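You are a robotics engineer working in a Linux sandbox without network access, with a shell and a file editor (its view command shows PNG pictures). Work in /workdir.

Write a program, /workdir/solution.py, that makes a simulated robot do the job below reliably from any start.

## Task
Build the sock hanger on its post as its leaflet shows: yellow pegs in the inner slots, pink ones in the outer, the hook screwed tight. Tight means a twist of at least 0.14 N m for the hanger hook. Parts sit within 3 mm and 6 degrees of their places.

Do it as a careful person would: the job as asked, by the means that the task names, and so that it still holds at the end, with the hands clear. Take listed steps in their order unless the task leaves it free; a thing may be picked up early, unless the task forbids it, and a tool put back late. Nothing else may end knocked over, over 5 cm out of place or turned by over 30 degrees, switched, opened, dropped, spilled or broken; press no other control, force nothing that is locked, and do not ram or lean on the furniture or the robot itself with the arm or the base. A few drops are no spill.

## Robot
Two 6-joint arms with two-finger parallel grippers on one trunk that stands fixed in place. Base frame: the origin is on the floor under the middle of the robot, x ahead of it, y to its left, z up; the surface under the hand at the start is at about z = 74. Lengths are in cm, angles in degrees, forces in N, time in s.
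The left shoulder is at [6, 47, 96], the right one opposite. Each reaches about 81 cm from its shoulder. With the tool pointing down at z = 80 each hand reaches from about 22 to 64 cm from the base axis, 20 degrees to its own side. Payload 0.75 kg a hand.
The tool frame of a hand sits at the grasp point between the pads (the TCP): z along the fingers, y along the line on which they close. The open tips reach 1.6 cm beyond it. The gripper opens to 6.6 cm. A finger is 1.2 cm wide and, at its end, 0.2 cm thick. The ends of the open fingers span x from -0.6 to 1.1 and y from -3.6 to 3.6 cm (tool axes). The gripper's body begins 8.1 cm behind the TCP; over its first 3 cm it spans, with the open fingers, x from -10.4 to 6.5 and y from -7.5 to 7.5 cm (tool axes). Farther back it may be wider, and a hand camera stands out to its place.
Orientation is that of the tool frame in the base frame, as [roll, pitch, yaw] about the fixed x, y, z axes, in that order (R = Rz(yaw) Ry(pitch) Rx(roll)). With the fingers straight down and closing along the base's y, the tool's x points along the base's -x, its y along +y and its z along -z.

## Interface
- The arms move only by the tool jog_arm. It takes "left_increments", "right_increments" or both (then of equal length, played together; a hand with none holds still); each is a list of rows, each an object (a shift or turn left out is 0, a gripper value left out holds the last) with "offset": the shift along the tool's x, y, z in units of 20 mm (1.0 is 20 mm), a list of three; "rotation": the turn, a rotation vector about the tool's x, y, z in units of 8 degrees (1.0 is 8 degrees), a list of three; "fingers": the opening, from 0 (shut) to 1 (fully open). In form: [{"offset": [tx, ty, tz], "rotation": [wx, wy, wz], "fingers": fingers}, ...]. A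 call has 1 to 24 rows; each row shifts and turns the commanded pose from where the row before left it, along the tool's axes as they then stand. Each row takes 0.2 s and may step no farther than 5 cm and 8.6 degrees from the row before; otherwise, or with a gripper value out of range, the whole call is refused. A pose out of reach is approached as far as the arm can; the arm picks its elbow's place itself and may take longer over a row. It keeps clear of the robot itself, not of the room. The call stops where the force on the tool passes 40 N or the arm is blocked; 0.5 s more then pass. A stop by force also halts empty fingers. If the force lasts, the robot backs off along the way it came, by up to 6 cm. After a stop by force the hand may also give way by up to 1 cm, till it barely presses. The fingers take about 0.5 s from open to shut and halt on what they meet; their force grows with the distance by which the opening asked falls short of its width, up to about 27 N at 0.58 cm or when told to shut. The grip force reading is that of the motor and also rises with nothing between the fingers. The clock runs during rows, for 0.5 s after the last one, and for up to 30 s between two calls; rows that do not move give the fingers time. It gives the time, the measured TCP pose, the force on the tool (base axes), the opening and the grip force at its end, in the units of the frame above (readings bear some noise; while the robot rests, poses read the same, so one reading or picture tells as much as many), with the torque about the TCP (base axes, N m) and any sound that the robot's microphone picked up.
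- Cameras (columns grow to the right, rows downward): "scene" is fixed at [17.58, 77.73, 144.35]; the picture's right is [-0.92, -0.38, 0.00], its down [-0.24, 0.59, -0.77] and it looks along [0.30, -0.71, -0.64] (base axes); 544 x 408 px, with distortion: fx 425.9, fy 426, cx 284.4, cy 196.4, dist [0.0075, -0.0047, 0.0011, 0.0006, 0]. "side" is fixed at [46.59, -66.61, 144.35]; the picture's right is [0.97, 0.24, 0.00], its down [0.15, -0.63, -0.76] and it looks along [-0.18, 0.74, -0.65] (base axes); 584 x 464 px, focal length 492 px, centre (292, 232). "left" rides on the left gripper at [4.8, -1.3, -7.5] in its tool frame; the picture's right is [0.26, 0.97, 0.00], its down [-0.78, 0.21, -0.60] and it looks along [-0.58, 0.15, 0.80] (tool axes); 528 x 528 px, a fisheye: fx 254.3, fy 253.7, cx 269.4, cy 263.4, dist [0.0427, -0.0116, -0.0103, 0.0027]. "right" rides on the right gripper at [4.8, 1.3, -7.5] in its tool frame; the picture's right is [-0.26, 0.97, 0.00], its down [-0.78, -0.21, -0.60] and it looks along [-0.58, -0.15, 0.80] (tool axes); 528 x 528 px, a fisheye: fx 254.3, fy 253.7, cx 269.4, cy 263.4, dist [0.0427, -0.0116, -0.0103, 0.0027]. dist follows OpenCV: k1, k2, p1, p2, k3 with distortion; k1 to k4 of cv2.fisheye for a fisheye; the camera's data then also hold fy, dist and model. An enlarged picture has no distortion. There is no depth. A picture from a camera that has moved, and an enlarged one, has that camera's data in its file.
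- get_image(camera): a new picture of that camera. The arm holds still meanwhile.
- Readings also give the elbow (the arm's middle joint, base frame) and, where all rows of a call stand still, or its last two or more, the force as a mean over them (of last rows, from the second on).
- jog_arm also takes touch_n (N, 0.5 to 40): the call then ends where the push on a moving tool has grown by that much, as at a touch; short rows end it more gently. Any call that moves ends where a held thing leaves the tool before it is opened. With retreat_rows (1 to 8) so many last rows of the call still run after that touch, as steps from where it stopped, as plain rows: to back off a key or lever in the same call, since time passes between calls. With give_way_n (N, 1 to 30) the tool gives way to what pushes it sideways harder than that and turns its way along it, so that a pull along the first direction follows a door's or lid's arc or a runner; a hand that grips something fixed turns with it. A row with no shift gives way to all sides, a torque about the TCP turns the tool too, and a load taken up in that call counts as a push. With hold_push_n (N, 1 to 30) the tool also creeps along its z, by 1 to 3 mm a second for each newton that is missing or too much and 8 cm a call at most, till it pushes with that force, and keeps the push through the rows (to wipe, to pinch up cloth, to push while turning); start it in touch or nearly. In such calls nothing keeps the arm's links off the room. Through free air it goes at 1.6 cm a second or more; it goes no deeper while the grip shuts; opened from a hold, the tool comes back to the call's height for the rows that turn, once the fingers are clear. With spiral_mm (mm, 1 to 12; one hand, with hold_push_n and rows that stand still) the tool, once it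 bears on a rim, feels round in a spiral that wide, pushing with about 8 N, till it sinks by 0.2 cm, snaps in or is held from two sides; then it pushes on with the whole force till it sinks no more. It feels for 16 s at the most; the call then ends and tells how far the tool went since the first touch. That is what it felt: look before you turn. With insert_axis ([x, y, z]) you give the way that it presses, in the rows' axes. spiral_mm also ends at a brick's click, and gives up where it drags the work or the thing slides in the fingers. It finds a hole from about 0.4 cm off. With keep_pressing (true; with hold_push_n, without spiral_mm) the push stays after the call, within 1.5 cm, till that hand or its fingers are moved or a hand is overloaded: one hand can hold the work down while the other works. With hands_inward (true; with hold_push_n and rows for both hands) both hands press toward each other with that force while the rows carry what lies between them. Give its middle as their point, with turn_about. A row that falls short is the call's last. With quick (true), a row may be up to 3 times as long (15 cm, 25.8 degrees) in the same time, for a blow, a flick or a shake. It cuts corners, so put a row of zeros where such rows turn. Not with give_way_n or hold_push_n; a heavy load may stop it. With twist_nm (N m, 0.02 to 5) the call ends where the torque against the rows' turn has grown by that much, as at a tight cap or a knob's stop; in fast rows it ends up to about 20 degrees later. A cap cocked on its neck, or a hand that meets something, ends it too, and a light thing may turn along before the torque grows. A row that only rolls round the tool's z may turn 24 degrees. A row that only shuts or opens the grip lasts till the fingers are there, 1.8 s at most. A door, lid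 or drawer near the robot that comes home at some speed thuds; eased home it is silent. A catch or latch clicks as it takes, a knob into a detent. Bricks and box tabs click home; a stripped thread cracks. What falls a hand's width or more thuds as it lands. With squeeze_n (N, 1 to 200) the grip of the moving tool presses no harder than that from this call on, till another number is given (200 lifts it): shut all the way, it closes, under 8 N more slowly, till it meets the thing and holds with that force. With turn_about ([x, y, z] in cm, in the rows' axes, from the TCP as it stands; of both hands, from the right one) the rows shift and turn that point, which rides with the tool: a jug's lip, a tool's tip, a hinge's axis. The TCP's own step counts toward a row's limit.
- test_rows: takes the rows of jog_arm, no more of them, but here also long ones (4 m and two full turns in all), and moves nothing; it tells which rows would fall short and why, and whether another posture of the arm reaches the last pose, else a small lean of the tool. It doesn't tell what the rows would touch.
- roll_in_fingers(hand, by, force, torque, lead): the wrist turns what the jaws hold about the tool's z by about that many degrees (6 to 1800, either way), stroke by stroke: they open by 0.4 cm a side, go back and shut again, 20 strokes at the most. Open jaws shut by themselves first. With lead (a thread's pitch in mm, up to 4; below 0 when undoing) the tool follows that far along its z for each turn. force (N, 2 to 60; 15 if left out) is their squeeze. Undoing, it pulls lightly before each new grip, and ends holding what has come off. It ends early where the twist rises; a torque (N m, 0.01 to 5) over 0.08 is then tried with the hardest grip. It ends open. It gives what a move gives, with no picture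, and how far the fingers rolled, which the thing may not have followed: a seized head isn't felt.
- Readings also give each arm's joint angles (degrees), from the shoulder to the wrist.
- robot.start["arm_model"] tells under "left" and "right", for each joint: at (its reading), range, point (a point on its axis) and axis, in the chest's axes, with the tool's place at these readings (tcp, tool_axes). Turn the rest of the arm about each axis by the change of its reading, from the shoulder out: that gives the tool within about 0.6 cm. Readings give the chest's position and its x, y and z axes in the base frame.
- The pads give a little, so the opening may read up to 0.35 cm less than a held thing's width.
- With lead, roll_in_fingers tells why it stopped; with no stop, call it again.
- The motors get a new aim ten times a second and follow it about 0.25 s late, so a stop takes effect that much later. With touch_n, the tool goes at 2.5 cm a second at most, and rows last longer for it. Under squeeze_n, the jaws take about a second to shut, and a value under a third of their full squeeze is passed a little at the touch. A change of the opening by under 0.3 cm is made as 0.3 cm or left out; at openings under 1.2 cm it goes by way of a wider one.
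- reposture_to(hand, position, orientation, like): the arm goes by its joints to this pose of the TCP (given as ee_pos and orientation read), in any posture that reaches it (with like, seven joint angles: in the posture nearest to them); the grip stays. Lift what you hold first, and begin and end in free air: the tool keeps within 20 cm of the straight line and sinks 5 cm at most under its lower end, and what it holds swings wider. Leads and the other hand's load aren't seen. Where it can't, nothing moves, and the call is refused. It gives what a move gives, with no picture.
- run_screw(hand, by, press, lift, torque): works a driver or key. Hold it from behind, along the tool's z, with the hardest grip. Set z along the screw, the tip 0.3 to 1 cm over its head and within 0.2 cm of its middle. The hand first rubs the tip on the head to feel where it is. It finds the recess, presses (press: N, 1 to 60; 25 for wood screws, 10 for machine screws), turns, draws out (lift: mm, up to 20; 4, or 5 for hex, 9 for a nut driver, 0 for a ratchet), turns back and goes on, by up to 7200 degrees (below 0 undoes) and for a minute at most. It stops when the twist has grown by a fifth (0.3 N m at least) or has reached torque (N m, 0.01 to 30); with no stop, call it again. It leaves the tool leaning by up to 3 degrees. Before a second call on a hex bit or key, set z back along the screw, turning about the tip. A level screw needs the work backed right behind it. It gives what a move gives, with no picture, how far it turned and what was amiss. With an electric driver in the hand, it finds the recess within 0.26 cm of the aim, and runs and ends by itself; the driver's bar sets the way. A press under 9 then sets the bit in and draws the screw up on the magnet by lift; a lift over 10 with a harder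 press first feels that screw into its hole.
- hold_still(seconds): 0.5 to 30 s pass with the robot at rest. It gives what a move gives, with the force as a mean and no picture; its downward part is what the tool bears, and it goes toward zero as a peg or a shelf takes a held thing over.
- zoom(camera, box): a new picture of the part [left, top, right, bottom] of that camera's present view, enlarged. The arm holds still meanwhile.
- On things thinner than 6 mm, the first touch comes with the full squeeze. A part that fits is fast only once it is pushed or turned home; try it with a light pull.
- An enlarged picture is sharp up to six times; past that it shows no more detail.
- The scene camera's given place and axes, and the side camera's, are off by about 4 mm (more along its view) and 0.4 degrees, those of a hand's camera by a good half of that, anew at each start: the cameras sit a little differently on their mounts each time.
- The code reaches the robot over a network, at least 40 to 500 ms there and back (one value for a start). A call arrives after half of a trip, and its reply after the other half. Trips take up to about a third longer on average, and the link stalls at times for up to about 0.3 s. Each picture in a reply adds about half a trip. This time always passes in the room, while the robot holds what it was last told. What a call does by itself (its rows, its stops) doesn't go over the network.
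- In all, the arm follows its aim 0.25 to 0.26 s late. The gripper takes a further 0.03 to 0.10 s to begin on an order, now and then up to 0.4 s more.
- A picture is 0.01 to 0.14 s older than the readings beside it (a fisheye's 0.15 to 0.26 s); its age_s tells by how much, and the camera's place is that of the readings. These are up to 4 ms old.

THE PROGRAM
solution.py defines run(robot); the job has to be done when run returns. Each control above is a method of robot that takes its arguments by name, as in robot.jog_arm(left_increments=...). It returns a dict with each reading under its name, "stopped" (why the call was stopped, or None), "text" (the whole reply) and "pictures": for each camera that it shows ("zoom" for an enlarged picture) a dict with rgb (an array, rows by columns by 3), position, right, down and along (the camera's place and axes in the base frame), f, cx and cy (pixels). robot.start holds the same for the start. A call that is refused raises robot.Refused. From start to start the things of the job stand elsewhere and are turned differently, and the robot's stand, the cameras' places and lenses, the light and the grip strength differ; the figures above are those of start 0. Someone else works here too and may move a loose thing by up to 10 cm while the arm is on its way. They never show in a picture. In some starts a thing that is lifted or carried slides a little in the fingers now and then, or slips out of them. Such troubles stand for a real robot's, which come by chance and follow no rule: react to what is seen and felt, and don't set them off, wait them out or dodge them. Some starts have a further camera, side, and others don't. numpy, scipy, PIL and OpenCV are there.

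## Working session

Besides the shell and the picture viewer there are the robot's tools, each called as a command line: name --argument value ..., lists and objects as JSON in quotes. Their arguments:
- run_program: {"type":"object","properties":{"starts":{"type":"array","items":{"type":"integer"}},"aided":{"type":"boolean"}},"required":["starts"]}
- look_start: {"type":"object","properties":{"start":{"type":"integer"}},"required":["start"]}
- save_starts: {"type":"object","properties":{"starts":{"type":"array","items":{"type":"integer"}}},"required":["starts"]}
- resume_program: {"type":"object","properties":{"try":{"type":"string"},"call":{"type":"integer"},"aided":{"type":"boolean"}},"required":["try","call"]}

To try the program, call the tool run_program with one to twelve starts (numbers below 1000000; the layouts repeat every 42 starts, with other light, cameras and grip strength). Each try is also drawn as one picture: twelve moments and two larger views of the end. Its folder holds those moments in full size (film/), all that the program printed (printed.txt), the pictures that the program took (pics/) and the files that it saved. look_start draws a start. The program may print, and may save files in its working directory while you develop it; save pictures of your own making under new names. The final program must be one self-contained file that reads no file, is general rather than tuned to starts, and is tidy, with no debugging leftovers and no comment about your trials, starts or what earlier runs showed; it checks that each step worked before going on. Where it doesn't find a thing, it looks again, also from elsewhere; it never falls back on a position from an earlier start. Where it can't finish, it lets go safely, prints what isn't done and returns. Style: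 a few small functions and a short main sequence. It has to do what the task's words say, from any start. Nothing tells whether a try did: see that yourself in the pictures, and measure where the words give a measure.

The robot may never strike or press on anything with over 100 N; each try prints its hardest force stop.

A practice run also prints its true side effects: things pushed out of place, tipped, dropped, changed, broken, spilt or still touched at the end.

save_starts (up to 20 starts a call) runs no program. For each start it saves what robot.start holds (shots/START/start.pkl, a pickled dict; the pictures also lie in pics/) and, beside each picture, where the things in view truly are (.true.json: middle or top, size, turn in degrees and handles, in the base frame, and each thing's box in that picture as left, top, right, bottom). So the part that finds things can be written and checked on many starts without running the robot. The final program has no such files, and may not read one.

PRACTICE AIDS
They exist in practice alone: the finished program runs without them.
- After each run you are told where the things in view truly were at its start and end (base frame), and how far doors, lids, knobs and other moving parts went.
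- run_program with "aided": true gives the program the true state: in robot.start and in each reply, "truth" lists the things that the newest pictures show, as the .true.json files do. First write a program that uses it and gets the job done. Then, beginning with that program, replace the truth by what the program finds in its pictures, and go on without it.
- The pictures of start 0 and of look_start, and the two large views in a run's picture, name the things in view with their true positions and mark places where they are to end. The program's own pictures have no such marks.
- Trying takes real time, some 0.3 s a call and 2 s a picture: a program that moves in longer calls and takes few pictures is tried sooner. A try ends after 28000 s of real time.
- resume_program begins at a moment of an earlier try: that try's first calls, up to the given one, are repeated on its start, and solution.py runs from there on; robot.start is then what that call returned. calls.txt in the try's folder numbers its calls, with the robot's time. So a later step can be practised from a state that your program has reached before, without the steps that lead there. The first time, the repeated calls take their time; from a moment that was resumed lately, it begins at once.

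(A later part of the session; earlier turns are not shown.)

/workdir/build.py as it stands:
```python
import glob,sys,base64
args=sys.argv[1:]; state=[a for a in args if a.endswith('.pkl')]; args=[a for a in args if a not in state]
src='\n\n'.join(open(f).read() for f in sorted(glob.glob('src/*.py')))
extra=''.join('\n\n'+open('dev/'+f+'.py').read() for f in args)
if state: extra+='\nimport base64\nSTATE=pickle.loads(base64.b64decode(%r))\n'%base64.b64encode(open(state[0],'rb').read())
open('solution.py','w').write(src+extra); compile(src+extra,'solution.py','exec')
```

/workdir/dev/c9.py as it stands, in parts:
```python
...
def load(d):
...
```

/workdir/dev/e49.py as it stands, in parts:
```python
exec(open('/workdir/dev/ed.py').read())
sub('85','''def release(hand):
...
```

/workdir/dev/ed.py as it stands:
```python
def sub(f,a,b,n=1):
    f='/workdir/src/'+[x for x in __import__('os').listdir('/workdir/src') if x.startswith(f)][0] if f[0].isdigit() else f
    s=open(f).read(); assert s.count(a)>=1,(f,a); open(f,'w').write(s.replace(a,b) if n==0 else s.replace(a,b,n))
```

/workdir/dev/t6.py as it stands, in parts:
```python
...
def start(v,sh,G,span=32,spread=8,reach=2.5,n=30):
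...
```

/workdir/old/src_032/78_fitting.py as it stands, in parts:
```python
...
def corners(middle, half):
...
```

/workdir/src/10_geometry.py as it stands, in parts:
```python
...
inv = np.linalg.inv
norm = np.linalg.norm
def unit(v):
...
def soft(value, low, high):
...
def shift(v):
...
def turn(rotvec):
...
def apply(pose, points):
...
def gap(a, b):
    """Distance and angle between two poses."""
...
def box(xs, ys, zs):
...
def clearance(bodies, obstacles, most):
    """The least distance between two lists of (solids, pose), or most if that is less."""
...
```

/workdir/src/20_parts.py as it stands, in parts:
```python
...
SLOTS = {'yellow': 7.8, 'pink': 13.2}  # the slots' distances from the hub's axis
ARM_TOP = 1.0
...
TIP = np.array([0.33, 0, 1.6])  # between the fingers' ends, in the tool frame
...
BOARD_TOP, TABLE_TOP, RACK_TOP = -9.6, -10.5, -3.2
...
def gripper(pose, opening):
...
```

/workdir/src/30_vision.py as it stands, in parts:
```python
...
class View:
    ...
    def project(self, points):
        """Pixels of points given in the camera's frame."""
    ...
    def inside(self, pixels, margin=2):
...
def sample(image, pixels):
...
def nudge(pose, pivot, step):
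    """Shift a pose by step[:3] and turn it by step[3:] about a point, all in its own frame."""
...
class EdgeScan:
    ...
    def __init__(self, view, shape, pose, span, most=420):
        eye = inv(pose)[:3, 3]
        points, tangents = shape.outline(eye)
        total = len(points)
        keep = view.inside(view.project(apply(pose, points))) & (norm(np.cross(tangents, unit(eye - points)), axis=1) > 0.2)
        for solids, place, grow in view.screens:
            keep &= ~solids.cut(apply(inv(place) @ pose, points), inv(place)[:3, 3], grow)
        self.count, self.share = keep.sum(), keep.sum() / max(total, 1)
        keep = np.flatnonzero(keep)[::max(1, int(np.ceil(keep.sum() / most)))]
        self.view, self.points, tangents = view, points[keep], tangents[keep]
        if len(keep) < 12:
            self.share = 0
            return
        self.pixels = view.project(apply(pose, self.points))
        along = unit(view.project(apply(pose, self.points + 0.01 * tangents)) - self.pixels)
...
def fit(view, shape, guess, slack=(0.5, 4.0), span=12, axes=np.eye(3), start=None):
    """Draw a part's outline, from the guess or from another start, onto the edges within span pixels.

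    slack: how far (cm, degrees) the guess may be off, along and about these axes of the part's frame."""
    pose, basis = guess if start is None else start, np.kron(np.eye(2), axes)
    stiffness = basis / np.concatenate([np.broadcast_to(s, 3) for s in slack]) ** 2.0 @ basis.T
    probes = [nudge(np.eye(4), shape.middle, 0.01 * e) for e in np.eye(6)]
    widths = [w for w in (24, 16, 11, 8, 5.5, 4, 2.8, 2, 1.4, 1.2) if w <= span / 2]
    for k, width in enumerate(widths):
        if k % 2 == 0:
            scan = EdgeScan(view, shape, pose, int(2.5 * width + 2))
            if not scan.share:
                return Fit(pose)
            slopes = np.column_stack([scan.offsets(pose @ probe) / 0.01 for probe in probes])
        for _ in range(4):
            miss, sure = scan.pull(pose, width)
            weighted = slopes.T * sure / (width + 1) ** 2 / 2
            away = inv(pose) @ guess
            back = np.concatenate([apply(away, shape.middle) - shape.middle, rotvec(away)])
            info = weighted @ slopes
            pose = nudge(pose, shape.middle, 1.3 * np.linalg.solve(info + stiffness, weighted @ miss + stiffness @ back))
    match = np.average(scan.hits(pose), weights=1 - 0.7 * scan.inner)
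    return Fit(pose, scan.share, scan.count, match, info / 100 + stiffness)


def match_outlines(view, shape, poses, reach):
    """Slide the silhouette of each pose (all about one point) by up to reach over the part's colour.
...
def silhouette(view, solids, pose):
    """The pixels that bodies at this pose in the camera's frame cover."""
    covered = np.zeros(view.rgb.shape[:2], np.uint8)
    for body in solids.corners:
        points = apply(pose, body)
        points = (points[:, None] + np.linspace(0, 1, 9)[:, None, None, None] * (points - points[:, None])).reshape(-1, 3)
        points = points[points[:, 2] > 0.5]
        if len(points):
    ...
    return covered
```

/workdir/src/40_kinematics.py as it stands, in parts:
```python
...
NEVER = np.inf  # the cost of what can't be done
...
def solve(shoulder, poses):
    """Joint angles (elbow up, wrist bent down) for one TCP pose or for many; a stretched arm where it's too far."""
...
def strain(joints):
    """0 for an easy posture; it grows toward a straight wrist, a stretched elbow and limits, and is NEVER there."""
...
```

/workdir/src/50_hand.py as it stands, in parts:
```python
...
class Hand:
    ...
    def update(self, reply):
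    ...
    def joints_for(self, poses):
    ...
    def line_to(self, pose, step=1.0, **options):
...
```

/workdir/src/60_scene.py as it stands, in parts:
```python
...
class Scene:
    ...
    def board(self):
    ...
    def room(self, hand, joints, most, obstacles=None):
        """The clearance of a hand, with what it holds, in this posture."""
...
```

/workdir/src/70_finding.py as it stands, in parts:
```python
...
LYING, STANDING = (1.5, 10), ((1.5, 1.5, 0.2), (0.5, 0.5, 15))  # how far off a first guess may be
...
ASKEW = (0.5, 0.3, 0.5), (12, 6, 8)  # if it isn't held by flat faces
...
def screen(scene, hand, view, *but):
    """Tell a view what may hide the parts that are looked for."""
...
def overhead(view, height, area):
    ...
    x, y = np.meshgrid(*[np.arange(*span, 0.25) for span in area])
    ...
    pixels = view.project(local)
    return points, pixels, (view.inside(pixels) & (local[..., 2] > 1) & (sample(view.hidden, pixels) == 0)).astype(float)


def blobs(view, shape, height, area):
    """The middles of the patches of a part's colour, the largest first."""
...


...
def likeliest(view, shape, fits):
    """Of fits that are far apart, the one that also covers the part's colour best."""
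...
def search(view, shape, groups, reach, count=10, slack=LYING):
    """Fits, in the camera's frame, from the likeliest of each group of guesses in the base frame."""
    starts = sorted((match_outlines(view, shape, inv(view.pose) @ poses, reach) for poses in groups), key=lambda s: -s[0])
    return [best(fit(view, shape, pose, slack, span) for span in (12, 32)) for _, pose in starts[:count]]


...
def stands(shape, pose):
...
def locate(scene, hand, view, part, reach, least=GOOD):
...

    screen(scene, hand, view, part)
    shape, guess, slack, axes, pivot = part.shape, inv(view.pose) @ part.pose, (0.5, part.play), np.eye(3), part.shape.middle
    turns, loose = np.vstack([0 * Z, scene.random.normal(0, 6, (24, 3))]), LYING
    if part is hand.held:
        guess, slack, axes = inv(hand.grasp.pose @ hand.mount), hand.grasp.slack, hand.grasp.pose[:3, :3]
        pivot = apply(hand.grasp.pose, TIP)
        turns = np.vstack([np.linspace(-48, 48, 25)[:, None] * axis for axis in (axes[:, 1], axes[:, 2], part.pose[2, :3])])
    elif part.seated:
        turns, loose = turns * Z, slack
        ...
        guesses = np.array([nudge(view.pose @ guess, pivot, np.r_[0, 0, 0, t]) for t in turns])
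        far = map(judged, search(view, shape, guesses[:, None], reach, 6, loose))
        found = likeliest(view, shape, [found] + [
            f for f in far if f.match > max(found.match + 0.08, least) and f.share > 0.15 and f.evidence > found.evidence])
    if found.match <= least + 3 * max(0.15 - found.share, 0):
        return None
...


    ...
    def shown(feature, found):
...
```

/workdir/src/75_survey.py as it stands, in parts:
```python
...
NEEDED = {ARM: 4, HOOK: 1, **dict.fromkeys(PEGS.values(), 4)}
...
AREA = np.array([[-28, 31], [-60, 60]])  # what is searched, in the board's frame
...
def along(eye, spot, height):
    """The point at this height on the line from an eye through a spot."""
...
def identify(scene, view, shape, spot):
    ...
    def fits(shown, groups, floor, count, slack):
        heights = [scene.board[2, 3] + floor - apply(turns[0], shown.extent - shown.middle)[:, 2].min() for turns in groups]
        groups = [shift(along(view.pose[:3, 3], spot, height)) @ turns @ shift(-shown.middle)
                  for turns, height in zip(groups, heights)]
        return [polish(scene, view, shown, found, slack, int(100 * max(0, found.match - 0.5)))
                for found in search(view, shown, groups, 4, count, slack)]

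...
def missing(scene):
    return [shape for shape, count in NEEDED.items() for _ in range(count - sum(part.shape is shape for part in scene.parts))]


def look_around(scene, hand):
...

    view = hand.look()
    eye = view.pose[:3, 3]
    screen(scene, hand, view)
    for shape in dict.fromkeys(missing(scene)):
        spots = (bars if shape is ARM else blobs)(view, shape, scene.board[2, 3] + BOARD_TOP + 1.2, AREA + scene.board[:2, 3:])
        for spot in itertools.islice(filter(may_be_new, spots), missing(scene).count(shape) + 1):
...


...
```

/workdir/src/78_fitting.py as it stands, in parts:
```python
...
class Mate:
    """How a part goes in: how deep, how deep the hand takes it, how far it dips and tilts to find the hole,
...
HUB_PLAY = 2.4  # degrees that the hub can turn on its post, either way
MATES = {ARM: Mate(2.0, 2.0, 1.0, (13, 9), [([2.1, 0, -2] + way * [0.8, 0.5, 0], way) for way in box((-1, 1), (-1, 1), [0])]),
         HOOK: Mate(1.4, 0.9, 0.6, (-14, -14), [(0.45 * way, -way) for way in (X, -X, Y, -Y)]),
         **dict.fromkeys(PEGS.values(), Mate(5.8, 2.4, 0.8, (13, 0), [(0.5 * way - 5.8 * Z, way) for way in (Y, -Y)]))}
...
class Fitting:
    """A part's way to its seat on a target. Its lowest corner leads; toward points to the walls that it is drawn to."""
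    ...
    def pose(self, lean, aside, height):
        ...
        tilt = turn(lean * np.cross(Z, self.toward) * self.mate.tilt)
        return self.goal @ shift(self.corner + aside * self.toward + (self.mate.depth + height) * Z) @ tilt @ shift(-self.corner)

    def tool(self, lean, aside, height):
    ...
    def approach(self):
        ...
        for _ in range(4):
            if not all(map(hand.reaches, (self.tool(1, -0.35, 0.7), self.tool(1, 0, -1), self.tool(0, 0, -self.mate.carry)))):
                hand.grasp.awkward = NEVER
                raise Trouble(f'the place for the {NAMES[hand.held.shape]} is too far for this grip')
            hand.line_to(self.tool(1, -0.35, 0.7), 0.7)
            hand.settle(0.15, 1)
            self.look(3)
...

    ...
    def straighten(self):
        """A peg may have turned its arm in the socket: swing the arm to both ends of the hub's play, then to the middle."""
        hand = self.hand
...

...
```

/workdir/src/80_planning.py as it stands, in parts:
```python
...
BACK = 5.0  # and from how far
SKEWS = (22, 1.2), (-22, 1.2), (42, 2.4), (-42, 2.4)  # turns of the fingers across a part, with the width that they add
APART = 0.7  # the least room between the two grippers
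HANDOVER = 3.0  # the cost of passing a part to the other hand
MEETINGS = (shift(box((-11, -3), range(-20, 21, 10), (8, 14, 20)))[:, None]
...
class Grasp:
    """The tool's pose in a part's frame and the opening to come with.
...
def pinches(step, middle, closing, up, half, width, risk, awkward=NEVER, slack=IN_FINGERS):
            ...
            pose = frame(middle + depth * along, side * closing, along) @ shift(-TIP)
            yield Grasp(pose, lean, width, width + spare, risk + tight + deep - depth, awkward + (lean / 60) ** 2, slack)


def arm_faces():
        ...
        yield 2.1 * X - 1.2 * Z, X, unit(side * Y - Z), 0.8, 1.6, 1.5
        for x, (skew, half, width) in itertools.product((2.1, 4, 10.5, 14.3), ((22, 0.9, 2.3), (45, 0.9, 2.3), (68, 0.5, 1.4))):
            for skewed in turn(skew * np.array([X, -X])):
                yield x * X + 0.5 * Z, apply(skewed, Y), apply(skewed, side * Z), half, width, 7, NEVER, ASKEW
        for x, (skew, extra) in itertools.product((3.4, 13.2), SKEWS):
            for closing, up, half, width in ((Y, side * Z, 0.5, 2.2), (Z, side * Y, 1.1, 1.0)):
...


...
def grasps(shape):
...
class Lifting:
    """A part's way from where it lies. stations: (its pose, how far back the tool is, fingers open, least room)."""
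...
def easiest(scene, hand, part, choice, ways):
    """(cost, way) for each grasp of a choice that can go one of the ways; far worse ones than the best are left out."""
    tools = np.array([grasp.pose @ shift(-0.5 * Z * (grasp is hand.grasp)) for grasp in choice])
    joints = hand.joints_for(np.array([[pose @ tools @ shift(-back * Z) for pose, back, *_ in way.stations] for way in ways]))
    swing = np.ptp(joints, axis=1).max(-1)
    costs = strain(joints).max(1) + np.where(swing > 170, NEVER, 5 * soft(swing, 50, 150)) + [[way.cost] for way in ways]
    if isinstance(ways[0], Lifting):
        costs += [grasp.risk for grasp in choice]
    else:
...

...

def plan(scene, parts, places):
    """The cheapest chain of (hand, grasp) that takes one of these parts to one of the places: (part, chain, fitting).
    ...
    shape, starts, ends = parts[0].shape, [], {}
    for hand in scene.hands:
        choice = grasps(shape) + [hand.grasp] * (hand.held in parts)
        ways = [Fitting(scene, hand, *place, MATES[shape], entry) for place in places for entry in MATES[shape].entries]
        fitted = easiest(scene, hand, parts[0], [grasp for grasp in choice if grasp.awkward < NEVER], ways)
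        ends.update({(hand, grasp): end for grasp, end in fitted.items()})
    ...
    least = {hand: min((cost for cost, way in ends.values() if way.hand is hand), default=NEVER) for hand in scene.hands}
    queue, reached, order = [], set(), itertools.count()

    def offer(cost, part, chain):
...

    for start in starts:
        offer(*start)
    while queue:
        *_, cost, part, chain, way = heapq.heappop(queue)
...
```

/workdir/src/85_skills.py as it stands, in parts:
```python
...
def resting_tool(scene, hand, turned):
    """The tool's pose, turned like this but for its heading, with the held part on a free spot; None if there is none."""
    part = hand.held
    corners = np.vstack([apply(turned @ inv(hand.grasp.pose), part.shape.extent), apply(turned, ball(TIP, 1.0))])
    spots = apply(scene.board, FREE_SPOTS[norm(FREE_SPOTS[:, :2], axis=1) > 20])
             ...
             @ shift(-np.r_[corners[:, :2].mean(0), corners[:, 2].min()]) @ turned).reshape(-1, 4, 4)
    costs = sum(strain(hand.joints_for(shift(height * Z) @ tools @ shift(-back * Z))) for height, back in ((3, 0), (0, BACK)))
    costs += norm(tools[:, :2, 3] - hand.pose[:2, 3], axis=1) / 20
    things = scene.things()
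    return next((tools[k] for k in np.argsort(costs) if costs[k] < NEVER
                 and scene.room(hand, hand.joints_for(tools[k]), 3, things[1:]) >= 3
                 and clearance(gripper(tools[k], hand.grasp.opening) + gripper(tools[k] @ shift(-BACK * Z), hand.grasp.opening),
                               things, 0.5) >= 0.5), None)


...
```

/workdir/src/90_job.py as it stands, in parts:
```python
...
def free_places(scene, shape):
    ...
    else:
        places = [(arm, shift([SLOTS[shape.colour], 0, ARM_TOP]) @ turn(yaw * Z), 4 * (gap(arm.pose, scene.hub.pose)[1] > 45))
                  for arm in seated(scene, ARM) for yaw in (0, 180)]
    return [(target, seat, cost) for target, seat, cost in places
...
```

```bash
cd /workdir; cat > dev/e50.py <<'EOF'
exec(open('/workdir/dev/ed.py').read())
sub('30','''        keep = view.inside(view.project(apply(pose, points))) & (norm(np.cross(tangents, unit(eye - points)), axis=1) > 0.2)
''','''        keep = view.inside(view.project(apply(pose, points)))
        keep &= norm(np.cross(tangents, unit(eye - points)), axis=1) > 0.2
''')
sub('30','''            pose = nudge(pose, shape.middle, 1.3 * np.linalg.solve(info + stiffness, weighted @ miss + stiffness @ back))
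''','''            step = np.linalg.solve(info + stiffness, weighted @ miss + stiffness @ back)
            pose = nudge(pose, shape.middle, 1.3 * step)
''')
sub('30','''        points = apply(pose, body)
        points = (points[:, None] + np.linspace(0, 1, 9)[:, None, None, None] * (points - points[:, None])).reshape(-1, 3)
''','''        corners = apply(pose, body)
        points = np.linspace(corners[:, None], corners, 9).reshape(-1, 3)
''')
sub('70','''    return points, pixels, (view.inside(pixels) & (local[..., 2] > 1) & (sample(view.hidden, pixels) == 0)).astype(float)
''','''    clear = view.inside(pixels) & (local[..., 2] > 1) & (sample(view.hidden, pixels) == 0)
    return points, pixels, clear.astype(float)
''')
sub('70','''    starts = sorted((match_outlines(view, shape, inv(view.pose) @ poses, reach) for poses in groups), key=lambda s: -s[0])
''','''    starts = [match_outlines(view, shape, inv(view.pose) @ poses, reach) for poses in groups]
    starts.sort(key=lambda start: -start[0])
''')
sub('70','''    shape, guess, slack, axes, pivot = part.shape, inv(view.pose) @ part.pose, (0.5, part.play), np.eye(3), part.shape.middle
    turns, loose = np.vstack([0 * Z, scene.random.normal(0, 6, (24, 3))]), LYING
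    if part is hand.held:
        guess, slack, axes = inv(hand.grasp.pose @ hand.mount), hand.grasp.slack, hand.grasp.pose[:3, :3]
        pivot = apply(hand.grasp.pose, TIP)
        turns = np.vstack([np.linspace(-48, 48, 25)[:, None] * axis for axis in (axes[:, 1], axes[:, 2], part.pose[2, :3])])
''','''    shape, guess, slack, loose = part.shape, inv(view.pose) @ part.pose, (0.5, part.play), LYING
    axes, pivot, turns = np.eye(3), shape.middle, np.vstack([0 * Z, scene.random.normal(0, 6, (24, 3))])
    if part is hand.held:
        guess, slack = inv(hand.grasp.pose @ hand.mount), hand.grasp.slack
        axes, pivot = hand.grasp.pose[:3, :3], apply(hand.grasp.pose, TIP)
        turns = np.vstack([np.outer(range(-48, 49, 4), axis) for axis in (*axes.T[1:], part.pose[2, :3])])
''')
sub('70','''        far = map(judged, search(view, shape, guesses[:, None], reach, 6, loose))
        found = likeliest(view, shape, [found] + [
            f for f in far if f.match > max(found.match + 0.08, least) and f.share > 0.15 and f.evidence > found.evidence])
''','''        far = [f for f in map(judged, search(view, shape, guesses[:, None], reach, 6, loose))
               if f.match > max(found.match + 0.08, least) and f.share > 0.15 and f.evidence > found.evidence]
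        found = likeliest(view, shape, [found] + far)
''')
sub('75','''        heights = [scene.board[2, 3] + floor - apply(turns[0], shown.extent - shown.middle)[:, 2].min() for turns in groups]
        groups = [shift(along(view.pose[:3, 3], spot, height)) @ turns @ shift(-shown.middle)
                  for turns, height in zip(groups, heights)]
''','''        lows = [apply(turns[0], shown.extent - shown.middle)[:, 2].min() for turns in groups]
        groups = [shift(along(view.pose[:3, 3], spot, scene.board[2, 3] + floor - low)) @ turns @ shift(-shown.middle)
                  for turns, low in zip(groups, lows)]
''')
sub('75','''    return [shape for shape, count in NEEDED.items() for _ in range(count - sum(part.shape is shape for part in scene.parts))]
''','''    known = [part.shape for part in scene.parts]
    return [shape for shape, count in NEEDED.items() for _ in range(count - known.count(shape))]
''')
sub('75','''    eye = view.pose[:3, 3]
    screen(scene, hand, view)
''','''    eye, height, area = view.pose[:3, 3], scene.board[2, 3] + BOARD_TOP + 1.2, AREA + scene.board[:2, 3:]
    screen(scene, hand, view)
''')
sub('75','''(view, shape, scene.board[2, 3] + BOARD_TOP + 1.2, AREA + scene.board[:2, 3:])''','''(view, shape, height, area)''')
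sub('78','''MATES = {ARM: Mate(2.0, 2.0, 1.0, (13, 9), [([2.1, 0, -2] + way * [0.8, 0.5, 0], way) for way in box((-1, 1), (-1, 1), [0])]),
''','''DIAGONALS = box((-1, 1), (-1, 1), [0])
MATES = {ARM: Mate(2.0, 2.0, 1.0, (13, 9), [([2.1, 0, -2] + way * [0.8, 0.5, 0], way) for way in DIAGONALS]),
''')
sub('78','''        return self.goal @ shift(self.corner + aside * self.toward + (self.mate.depth + height) * Z) @ tilt @ shift(-self.corner)
''','''        corner = self.corner + aside * self.toward + (self.mate.depth + height) * Z
        return self.goal @ shift(corner) @ tilt @ shift(-self.corner)
''')
sub('78','''            if not all(map(hand.reaches, (self.tool(1, -0.35, 0.7), self.tool(1, 0, -1), self.tool(0, 0, -self.mate.carry)))):
''','''            above = self.tool(1, -0.35, 0.7)
            if not all(map(hand.reaches, (above, self.tool(1, 0, -1), self.tool(0, 0, -self.mate.carry)))):
''')
sub('78','''            hand.line_to(self.tool(1, -0.35, 0.7), 0.7)
''','''            hand.line_to(above, 0.7)
''')
sub('78','''"""A peg may have turned its arm in the socket: swing the arm to both ends of the hub's play, then to the middle."""''','''"""A peg may have turned its arm in the socket: swing it to both ends of the hub's play, then to the middle."""''')
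sub('80','''            yield Grasp(pose, lean, width, width + spare, risk + tight + deep - depth, awkward + (lean / 60) ** 2, slack)
''','''            costs = risk + tight + deep - depth, awkward + (lean / 60) ** 2
            yield Grasp(pose, lean, width, width + spare, *costs, slack)
''')
sub('80','''        for x, (skew, half, width) in itertools.product((2.1, 4, 10.5, 14.3), ((22, 0.9, 2.3), (45, 0.9, 2.3), (68, 0.5, 1.4))):
            for skewed in turn(skew * np.array([X, -X])):
                yield x * X + 0.5 * Z, apply(skewed, Y), apply(skewed, side * Z), half, width, 7, NEVER, ASKEW
''','''        for x, (roll, half, width) in itertools.product((2.1, 4, 10.5, 14.3), ROLLS):
            for rolled in turn(roll * np.array([X, -X])):
                yield x * X + 0.5 * Z, apply(rolled, Y), apply(rolled, side * Z), half, width, 7, NEVER, ASKEW
''')
sub('80','''SKEWS = (22, 1.2), (-22, 1.2), (42, 2.4), (-42, 2.4)  # turns of the fingers across a part, with the width that they add
''','''SKEWS = (22, 1.2), (-22, 1.2), (42, 2.4), (-42, 2.4)  # turns of the fingers across a part, with the width that they add
ROLLS = (22, 0.9, 2.3), (45, 0.9, 2.3), (68, 0.5, 1.4)  # turns about an arm's length, with its half height and width
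''')
sub('80','''    joints = hand.joints_for(np.array([[pose @ tools @ shift(-back * Z) for pose, back, *_ in way.stations] for way in ways]))
    swing = np.ptp(joints, axis=1).max(-1)
    costs = strain(joints).max(1) + np.where(swing > 170, NEVER, 5 * soft(swing, 50, 150)) + [[way.cost] for way in ways]
''','''    poses = [[pose @ tools @ shift(-back * Z) for pose, back, *_ in way.stations] for way in ways]
    joints = hand.joints_for(np.array(poses))
    swing = np.ptp(joints, axis=1).max(-1)
    costs = strain(joints).max(1) + np.where(swing > 170, NEVER, 5 * soft(swing, 50, 150))
    costs += [[way.cost] for way in ways]
''')
a=open('/workdir/src/80_planning.py').read(); i=a.index('def plan('); j=a.index('    queue, reached, order')
open('/workdir/src/80_planning.py','w').write(a[:i]+'''def first_holds(scene, hand, parts):
    """(cost, part, grasp) for the ways in which a hand holds or can lift one of these parts.

    Near arms come first, since seated ones would cover them."""
    for part in parts:
        far = (part.shape is ARM) * norm(apply(part.pose, part.shape.middle) - scene.hub.pose[:3, 3])
        if hand.held is part:
            yield far, part, hand.grasp
        elif not any(holder.held for holder in scene.hands):
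            choice = [g for g in grasps(part.shape) if g.slack is not ASKEW or not stands(part.shape, part.pose)]
            for grasp, (cost, _) in easiest(scene, hand, part, choice, [Lifting(part)]).items():
                yield cost + far, part, grasp


def last_holds(scene, hand, part, places):
    """(cost, fitting) for each (hand, grasp) with which this hand can fit a part like this into one of the places."""
    mate, choice = MATES[part.shape], grasps(part.shape) + [hand.grasp] * (hand.held is part)
    ways = [Fitting(scene, hand, *place, mate, entry) for place in places for entry in mate.entries]
    fitted = easiest(scene, hand, part, [grasp for grasp in choice if grasp.awkward < NEVER], ways)
    return {(hand, grasp): end for grasp, end in fitted.items()}


def plan(scene, parts, places):
    """The cheapest chain of (hand, grasp) that takes one of these parts to one of the places: (part, chain, fitting)."""
    ends, least = {}, {}
    for hand in scene.hands:
        fitted = last_holds(scene, hand, parts[0], places)
        ends, least[hand] = ends | fitted, min((cost for cost, _ in fitted.values()), default=NEVER)
    relays = [(hand, g) for hand in scene.hands for g in grasps(parts[0].shape) if g.risk < 0.5 and g.lean % 45 == 0]
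    holds = [*ends, *(relays[k] for k in scene.random.permutation(len(relays))[:200])]
'''+a[j:])
sub('80','''    for start in starts:
        offer(*start)
''','''    for hand in scene.hands:
        for cost, part, grasp in first_holds(scene, hand, parts):
            offer(cost, part, [(hand, grasp)])
''')
sub('85','''    """The tool's pose, turned like this but for its heading, with the held part on a free spot; None if there is none."""
    part = hand.held
''','''    """The tool's pose, turned like this but for its heading, with the held part on a free spot, if there is one."""
    part, things = hand.held, scene.things()
''')
sub('85','''    costs = sum(strain(hand.joints_for(shift(height * Z) @ tools @ shift(-back * Z))) for height, back in ((3, 0), (0, BACK)))
    costs += norm(tools[:, :2, 3] - hand.pose[:2, 3], axis=1) / 20
    things = scene.things()
    return next((tools[k] for k in np.argsort(costs) if costs[k] < NEVER
                 and scene.room(hand, hand.joints_for(tools[k]), 3, things[1:]) >= 3
                 and clearance(gripper(tools[k], hand.grasp.opening) + gripper(tools[k] @ shift(-BACK * Z), hand.grasp.opening),
                               things, 0.5) >= 0.5), None)
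''','''    backs = tools @ shift(-BACK * Z)
    costs = strain(hand.joints_for(shift(3 * Z) @ tools)) + strain(hand.joints_for(backs))
    costs += norm(tools[:, :2, 3] - hand.pose[:2, 3], axis=1) / 20
    for k in np.argsort(costs)[:(costs < NEVER).sum()]:
        opened = gripper(tools[k], hand.grasp.opening) + gripper(backs[k], hand.grasp.opening)
        if scene.room(hand, hand.joints_for(tools[k]), 3, things[1:]) >= 3 and clearance(opened, things, 0.5) >= 0.5:
            return tools[k]
''')
sub('90','''        places = [(arm, shift([SLOTS[shape.colour], 0, ARM_TOP]) @ turn(yaw * Z), 4 * (gap(arm.pose, scene.hub.pose)[1] > 45))
''','''        slot = shift([SLOTS[shape.colour], 0, ARM_TOP])
        places = [(arm, slot @ turn(yaw * Z), 4 * (gap(arm.pose, scene.hub.pose)[1] > 45))
''')
EOF
python dev/e50.py; python build.py;  awk 'length>120{print FILENAME":"FNR": "$0}' src/*.py; sed -n '/^def first_holds/,$p' src/80_planning.py; sed -n '/^def locate/,/^def half/p' src/70_finding.py; ls dev
```

```text
src/80_planning.py:178:     """The cheapest chain of (hand, grasp) that takes one of these parts to one of the places: (part, chain, fitting)."""
def first_holds(scene, hand, parts):
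    """(cost, part, grasp) for the ways in which a hand holds or can lift one of these parts.

    Near arms come first, since seated ones would cover them."""
    for part in parts:
        far = (part.shape is ARM) * norm(apply(part.pose, part.shape.middle) - scene.hub.pose[:3, 3])
        if hand.held is part:
            yield far, part, hand.grasp
        elif not any(holder.held for holder in scene.hands):
            choice = [g for g in grasps(part.shape) if g.slack is not ASKEW or not stands(part.shape, part.pose)]
            for grasp, (cost, _) in easiest(scene, hand, part, choice, [Lifting(part)]).items():
                yield cost + far, part, grasp


def last_holds(scene, hand, part, places):
    """(cost, fitting) for each (hand, grasp) with which this hand can fit a part like this into one of the places."""
    mate, choice = MATES[part.shape], grasps(part.shape) + [hand.grasp] * (hand.held is part)
    ways = [Fitting(scene, hand, *place, mate, entry) for place in places for entry in mate.entries]
    fitted = easiest(scene, hand, part, [grasp for grasp in choice if grasp.awkward < NEVER], ways)
    return {(hand, grasp): end for grasp, end in fitted.items()}


def plan(scene, parts, places):
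    """The cheapest chain of (hand, grasp) that takes one of these parts to one of the places: (part, chain, fitting)."""
    ends, least = {}, {}
    for hand in scene.hands:
        fitted = last_holds(scene, hand, parts[0], places)
        ends, least[hand] = ends | fitted, min((cost for cost, _ in fitted.values()), default=NEVER)
    relays = [(hand, g) for hand in scene.hands for g in grasps(parts[0].shape) if g.risk < 0.5 and g.lean % 45 == 0]
    holds = [*ends, *(relays[k] for k in scene.random.permutation(len(relays))[:200])]
    queue, reached, order = [], set(), itertools.count()

    def offer(cost, part, chain):
        hand = chain[-1][0]
        passing = HANDOVER + min(least[scene.other(hand)], HANDOVER + least[hand])
        for rest, way in ((passing, None), ends.get(chain[-1], (NEVER, None))):
            if rest < NEVER:
                heapq.heappush(queue, (cost + rest, next(order), cost, part, chain, way))

    for hand in scene.hands:
        for cost, part, grasp in first_holds(scene, hand, parts):
            offer(cost, part, [(hand, grasp)])
    while queue:
        *_, cost, part, chain, way = heapq.heappop(queue)
        if (way or chain[-1] not in reached) and (len(chain) == 1 or meeting(scene, part, *chain[-2:]) is not None):
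            if way:
                return part, chain, way
            reached.add(chain[-1])
            for hand, grasp in holds:
                if hand is not chain[-1][0] and (hand, grasp) not in reached and grasp is not hand.grasp:
                    offer(cost + HANDOVER + grasp.risk, part, chain + [(hand, grasp)])
def locate(scene, hand, view, part, reach, least=GOOD):
    """Where a view shows a part that is expected at its known pose, or within reach of it; None if it doesn't."""
    def judged(found):
        return found if part is not hand.held or pinched(hand, found.pose) else Fit(guess)

    screen(scene, hand, view, part)
    shape, guess, slack, loose = part.shape, inv(view.pose) @ part.pose, (0.5, part.play), LYING
    axes, pivot, turns = np.eye(3), shape.middle, np.vstack([0 * Z, scene.random.normal(0, 6, (24, 3))])
    if part is hand.held:
        guess, slack = inv(hand.grasp.pose @ hand.mount), hand.grasp.slack
        axes, pivot = hand.grasp.pose[:3, :3], apply(hand.grasp.pose, TIP)
        turns = np.vstack([np.outer(range(-48, 49, 4), axis) for axis in (*axes.T[1:], part.pose[2, :3])])
    elif part.seated:
        turns, loose = turns * Z, slack
        if shape is ARM:  # alone, its outline could slide along itself
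            shape = SPOKE
            screen(scene, hand, view, part, scene.hub, *(other for other in scene.parts if other.shape is HOOK))
    elif stands(shape, part.pose) and part.pose[2, 3] < scene.board[2, 3] - 1:
        shape, turns, loose = HEADS.get(shape, shape), 2 * turns * Z, STANDING
    fits = [judged(fit(view, shape, guess, slack, span, axes)) for span in (6, 12, 24)]
    for span in (8, 12, 24) * 4:
        step = np.concatenate([axes @ scene.random.normal(0, 0.6 * np.array(s), 3) for s in slack])
        start = nudge(best(fits).pose if span == 8 else guess, pivot, step)
        fits.append(judged(fit(view, shape, guess, slack, span, axes, start)))
    found = best(fits)
    if reach and found.match < SURE:
        guesses = np.array([nudge(view.pose @ guess, pivot, np.r_[0, 0, 0, t]) for t in turns])
        far = [f for f in map(judged, search(view, shape, guesses[:, None], reach, 6, loose))
               if f.match > max(found.match + 0.08, least) and f.share > 0.15 and f.evidence > found.evidence]
        found = likeliest(view, shape, [found] + far)
    if found.match <= least + 3 * max(0.15 - found.share, 0):
        return None
    if shape is SPOKE:  # the arm has some play in its socket
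        screen(scene, hand, view, part)
        found = best(fit(view, ARM, found.pose, ((0.03, 0.3, 0.3), part.play), span) for span in (6, 12, 24))
    return view.pose @ found.pose


def half_turns(view, pose):
base0.py
base1.py
c1.py
c10.py
c11.py
c12.py
c13.py
c14.py
c15.py
c16.py
c17.py
c18.py
c19.py
c2.py
c3.py
c4.py
c5.py
c6.py
c7.py
c8.py
c9.py
common.py
e48.py
e49.py
e50.py
ed.py
endcheck.py
env.py
ev.py
hk.py
hooks.py
hubobs.pkl
hubpath.py
lg.sh
lib.py
off.py
q.sh
seg.sh
shapes0.py
show.py
st.py
t1.py
t10.py
t2.py
t3.py
t4.py
t5.py
t6.py
t7.py
t8.py
t9.py
u1.py
u10.py
u11.py
u12.py
u13.py
u14.py
u15.py
u16.py
u17.py
u18.py
u19.py
u2.py
u20.py
u21.py
u3.py
u4.py
u5.py
u6.py
u7.py
u8.py
u9.py
v1.py
v2.py
v3.py
v4.py
v5.py
v6.py
v7.py
viz.py
w1.py
w2.py
w3.py
w4.py
w5.py
w6.py
w7.py
w8.py
w9.py
x1.py
x10.py
x11.py
x12.py
x13.py
x14.py
x15.py
x16.py
x17.py
x18.py
x19.py
x2.py
x20.py
x21.py
x3.py
x4.py
x5.py
x6.py
x7.py
x8.py
x9.py
y1.py
y2.py
y3.py
y4.py
y5.py
y6.py
y7.py
y8.py
y9.py
yaws.py
z1.py
z10.py
z11.py
z12.py
z2.py
z3.py
z4.py
z5.py
z6.py
z7.py
z8.py
z9.py
```

```bash
cd /workdir; python - <<'EOF'
exec(open('/workdir/dev/ed.py').read())
sub('80','''"""The cheapest chain of (hand, grasp) that takes one of these parts to one of the places: (part, chain, fitting)."""''','''"""The cheapest chain of (hand, grasp) that takes one of these parts to a place: (part, chain, fitting)."""''')
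EOF
cat > dev/c20.py <<'EOF'
import glob,pickle,os,sys
import numpy as np
os.makedirs('/tmp/w',exist_ok=True); os.chdir('/tmp/w')
def env(d):
    g={}; exec('\n\n'.join(open(f).read() for f in sorted(glob.glob(d+'/*.py')))+'\n'+open('/workdir/dev/hooks.py').read(),g); return g
A,B=env('/workdir/old/src_048'),env('/workdir/src')
class R: start=pickle.load(open('/workdir/shots/1000/start.pkl','rb'))
for f in sorted(glob.glob('/workdir/runs/048_start314/state_*.pkl'),key=lambda f:int(f.split('_')[-1][:-4]))[:-1:2]:
    res=[]
    for g in (A,B):
        scene,_=g['restore'](R(),pickle.load(open(f,'rb')))
        shape=next(s for s,c in g['NEEDED'].items() if len(g['seated'](scene,s))<c)
        part,chain,fit=g['choose'](scene,shape,g['free_places'](scene,shape))
        h,gr=chain[0]; h.held,h.grasp=part,gr; h.update(h.reply)
        r2=g['choose'](scene,shape,g['free_places'](scene,shape))
        t=g['resting_tool'](scene,h,g['turn'](150*g['Y']))
        v=g['View'](R.start['pictures']['left']); s=g['silhouette'](v,g['fingers'](6.6),np.linalg.inv(scene.hands[0].mount))
        res.append((g['showplan']((part,chain,fit)),g['showplan'](r2),str(t),int(s.sum())))
    print(f[-14:],res[0]==res[1],res[1][0][:80],res[1][3])
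EOF
python dev/c20.py; cat dev/endcheck.py | head -30
```

```text
4/state_99.pkl True ARM [38.8  4.9 98. ] | l tip[2.6 0.  0.4] z[ 0.5  0.  -0.9] x[-0.9  0.  -0.5] w2 70533
/state_159.pkl True ARM [ 29.    5.2 102.4] | l tip[2.6 0.  0.3] z[-0.3  0.  -1. ] x[ 1.   0.  -0.3] 70533
/state_341.pkl True ARM [ 32.1   5.2 102.3] | l tip[10.5  0.   0.7] z[-0.3  0.   1. ] x[-1.   0.  -0 70533
/state_524.pkl True PEGS['yellow'] [ 30.3 -26.6 106.1] | r tip[ 0.  -0.   0.5] z[ 0.  -0.4 -0.9] x[  70533
/state_594.pkl True PEGS['yellow'] [ 30.7 -26.6 106. ] | r tip[ 0.  -0.   0.5] z[ 0.  -0.3 -1. ] x[  70533
/state_691.pkl True PEGS['pink'] [ 30.3 -26.6 106.1] | r tip[ 0.  -0.   0.5] z[ 0.  -0.4 -0.9] x[ 0. 70533
/state_793.pkl True PEGS['pink'] [ 30.  -26.6 106.2] | r tip[0.  0.  0.6] z[ 0.  -0.5 -0.9] x[ 0.    70533
import pickle,sys,glob,numpy as np,re
for r in sys.argv[1:]:
  for f in sorted(glob.glob(r+'/views.pkl')):
    D=pickle.load(open(f,'rb')); T=D[-1]['truth'] or []
    hub=[t for t in T if 'hub' in t['name']]
    if not hub: continue
    hub=hub[0]; c=np.array(hub['centre']); out=[]
    for name,R in(('hanger arm',8.15),('pink peg',13.2)):
        o=[]
        for t in T:
            if t['name']==name and t['centre'][2]>82.8:
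                d=np.array(t['centre'])-c; a=(np.degrees(np.arctan2(d[1],d[0]))-hub['yaw']+45)%90-45
                o.append('%.2f(%+.0f)'%(np.radians(a)*R,(t['yaw']-hub['yaw']+45)%90-45))
        out.append(' '.join(o))
    print(f.split('/')[1],hub['yaw'],hub['tilt'],' | '.join(out))
```

```bash
cd /workdir; python build.py hooks x18; mkdir -p old/src_049; cp src/* old/src_049/; df -h . | tail -1
```

```text
/dev/vda        252G   26G   56G  32% /
```

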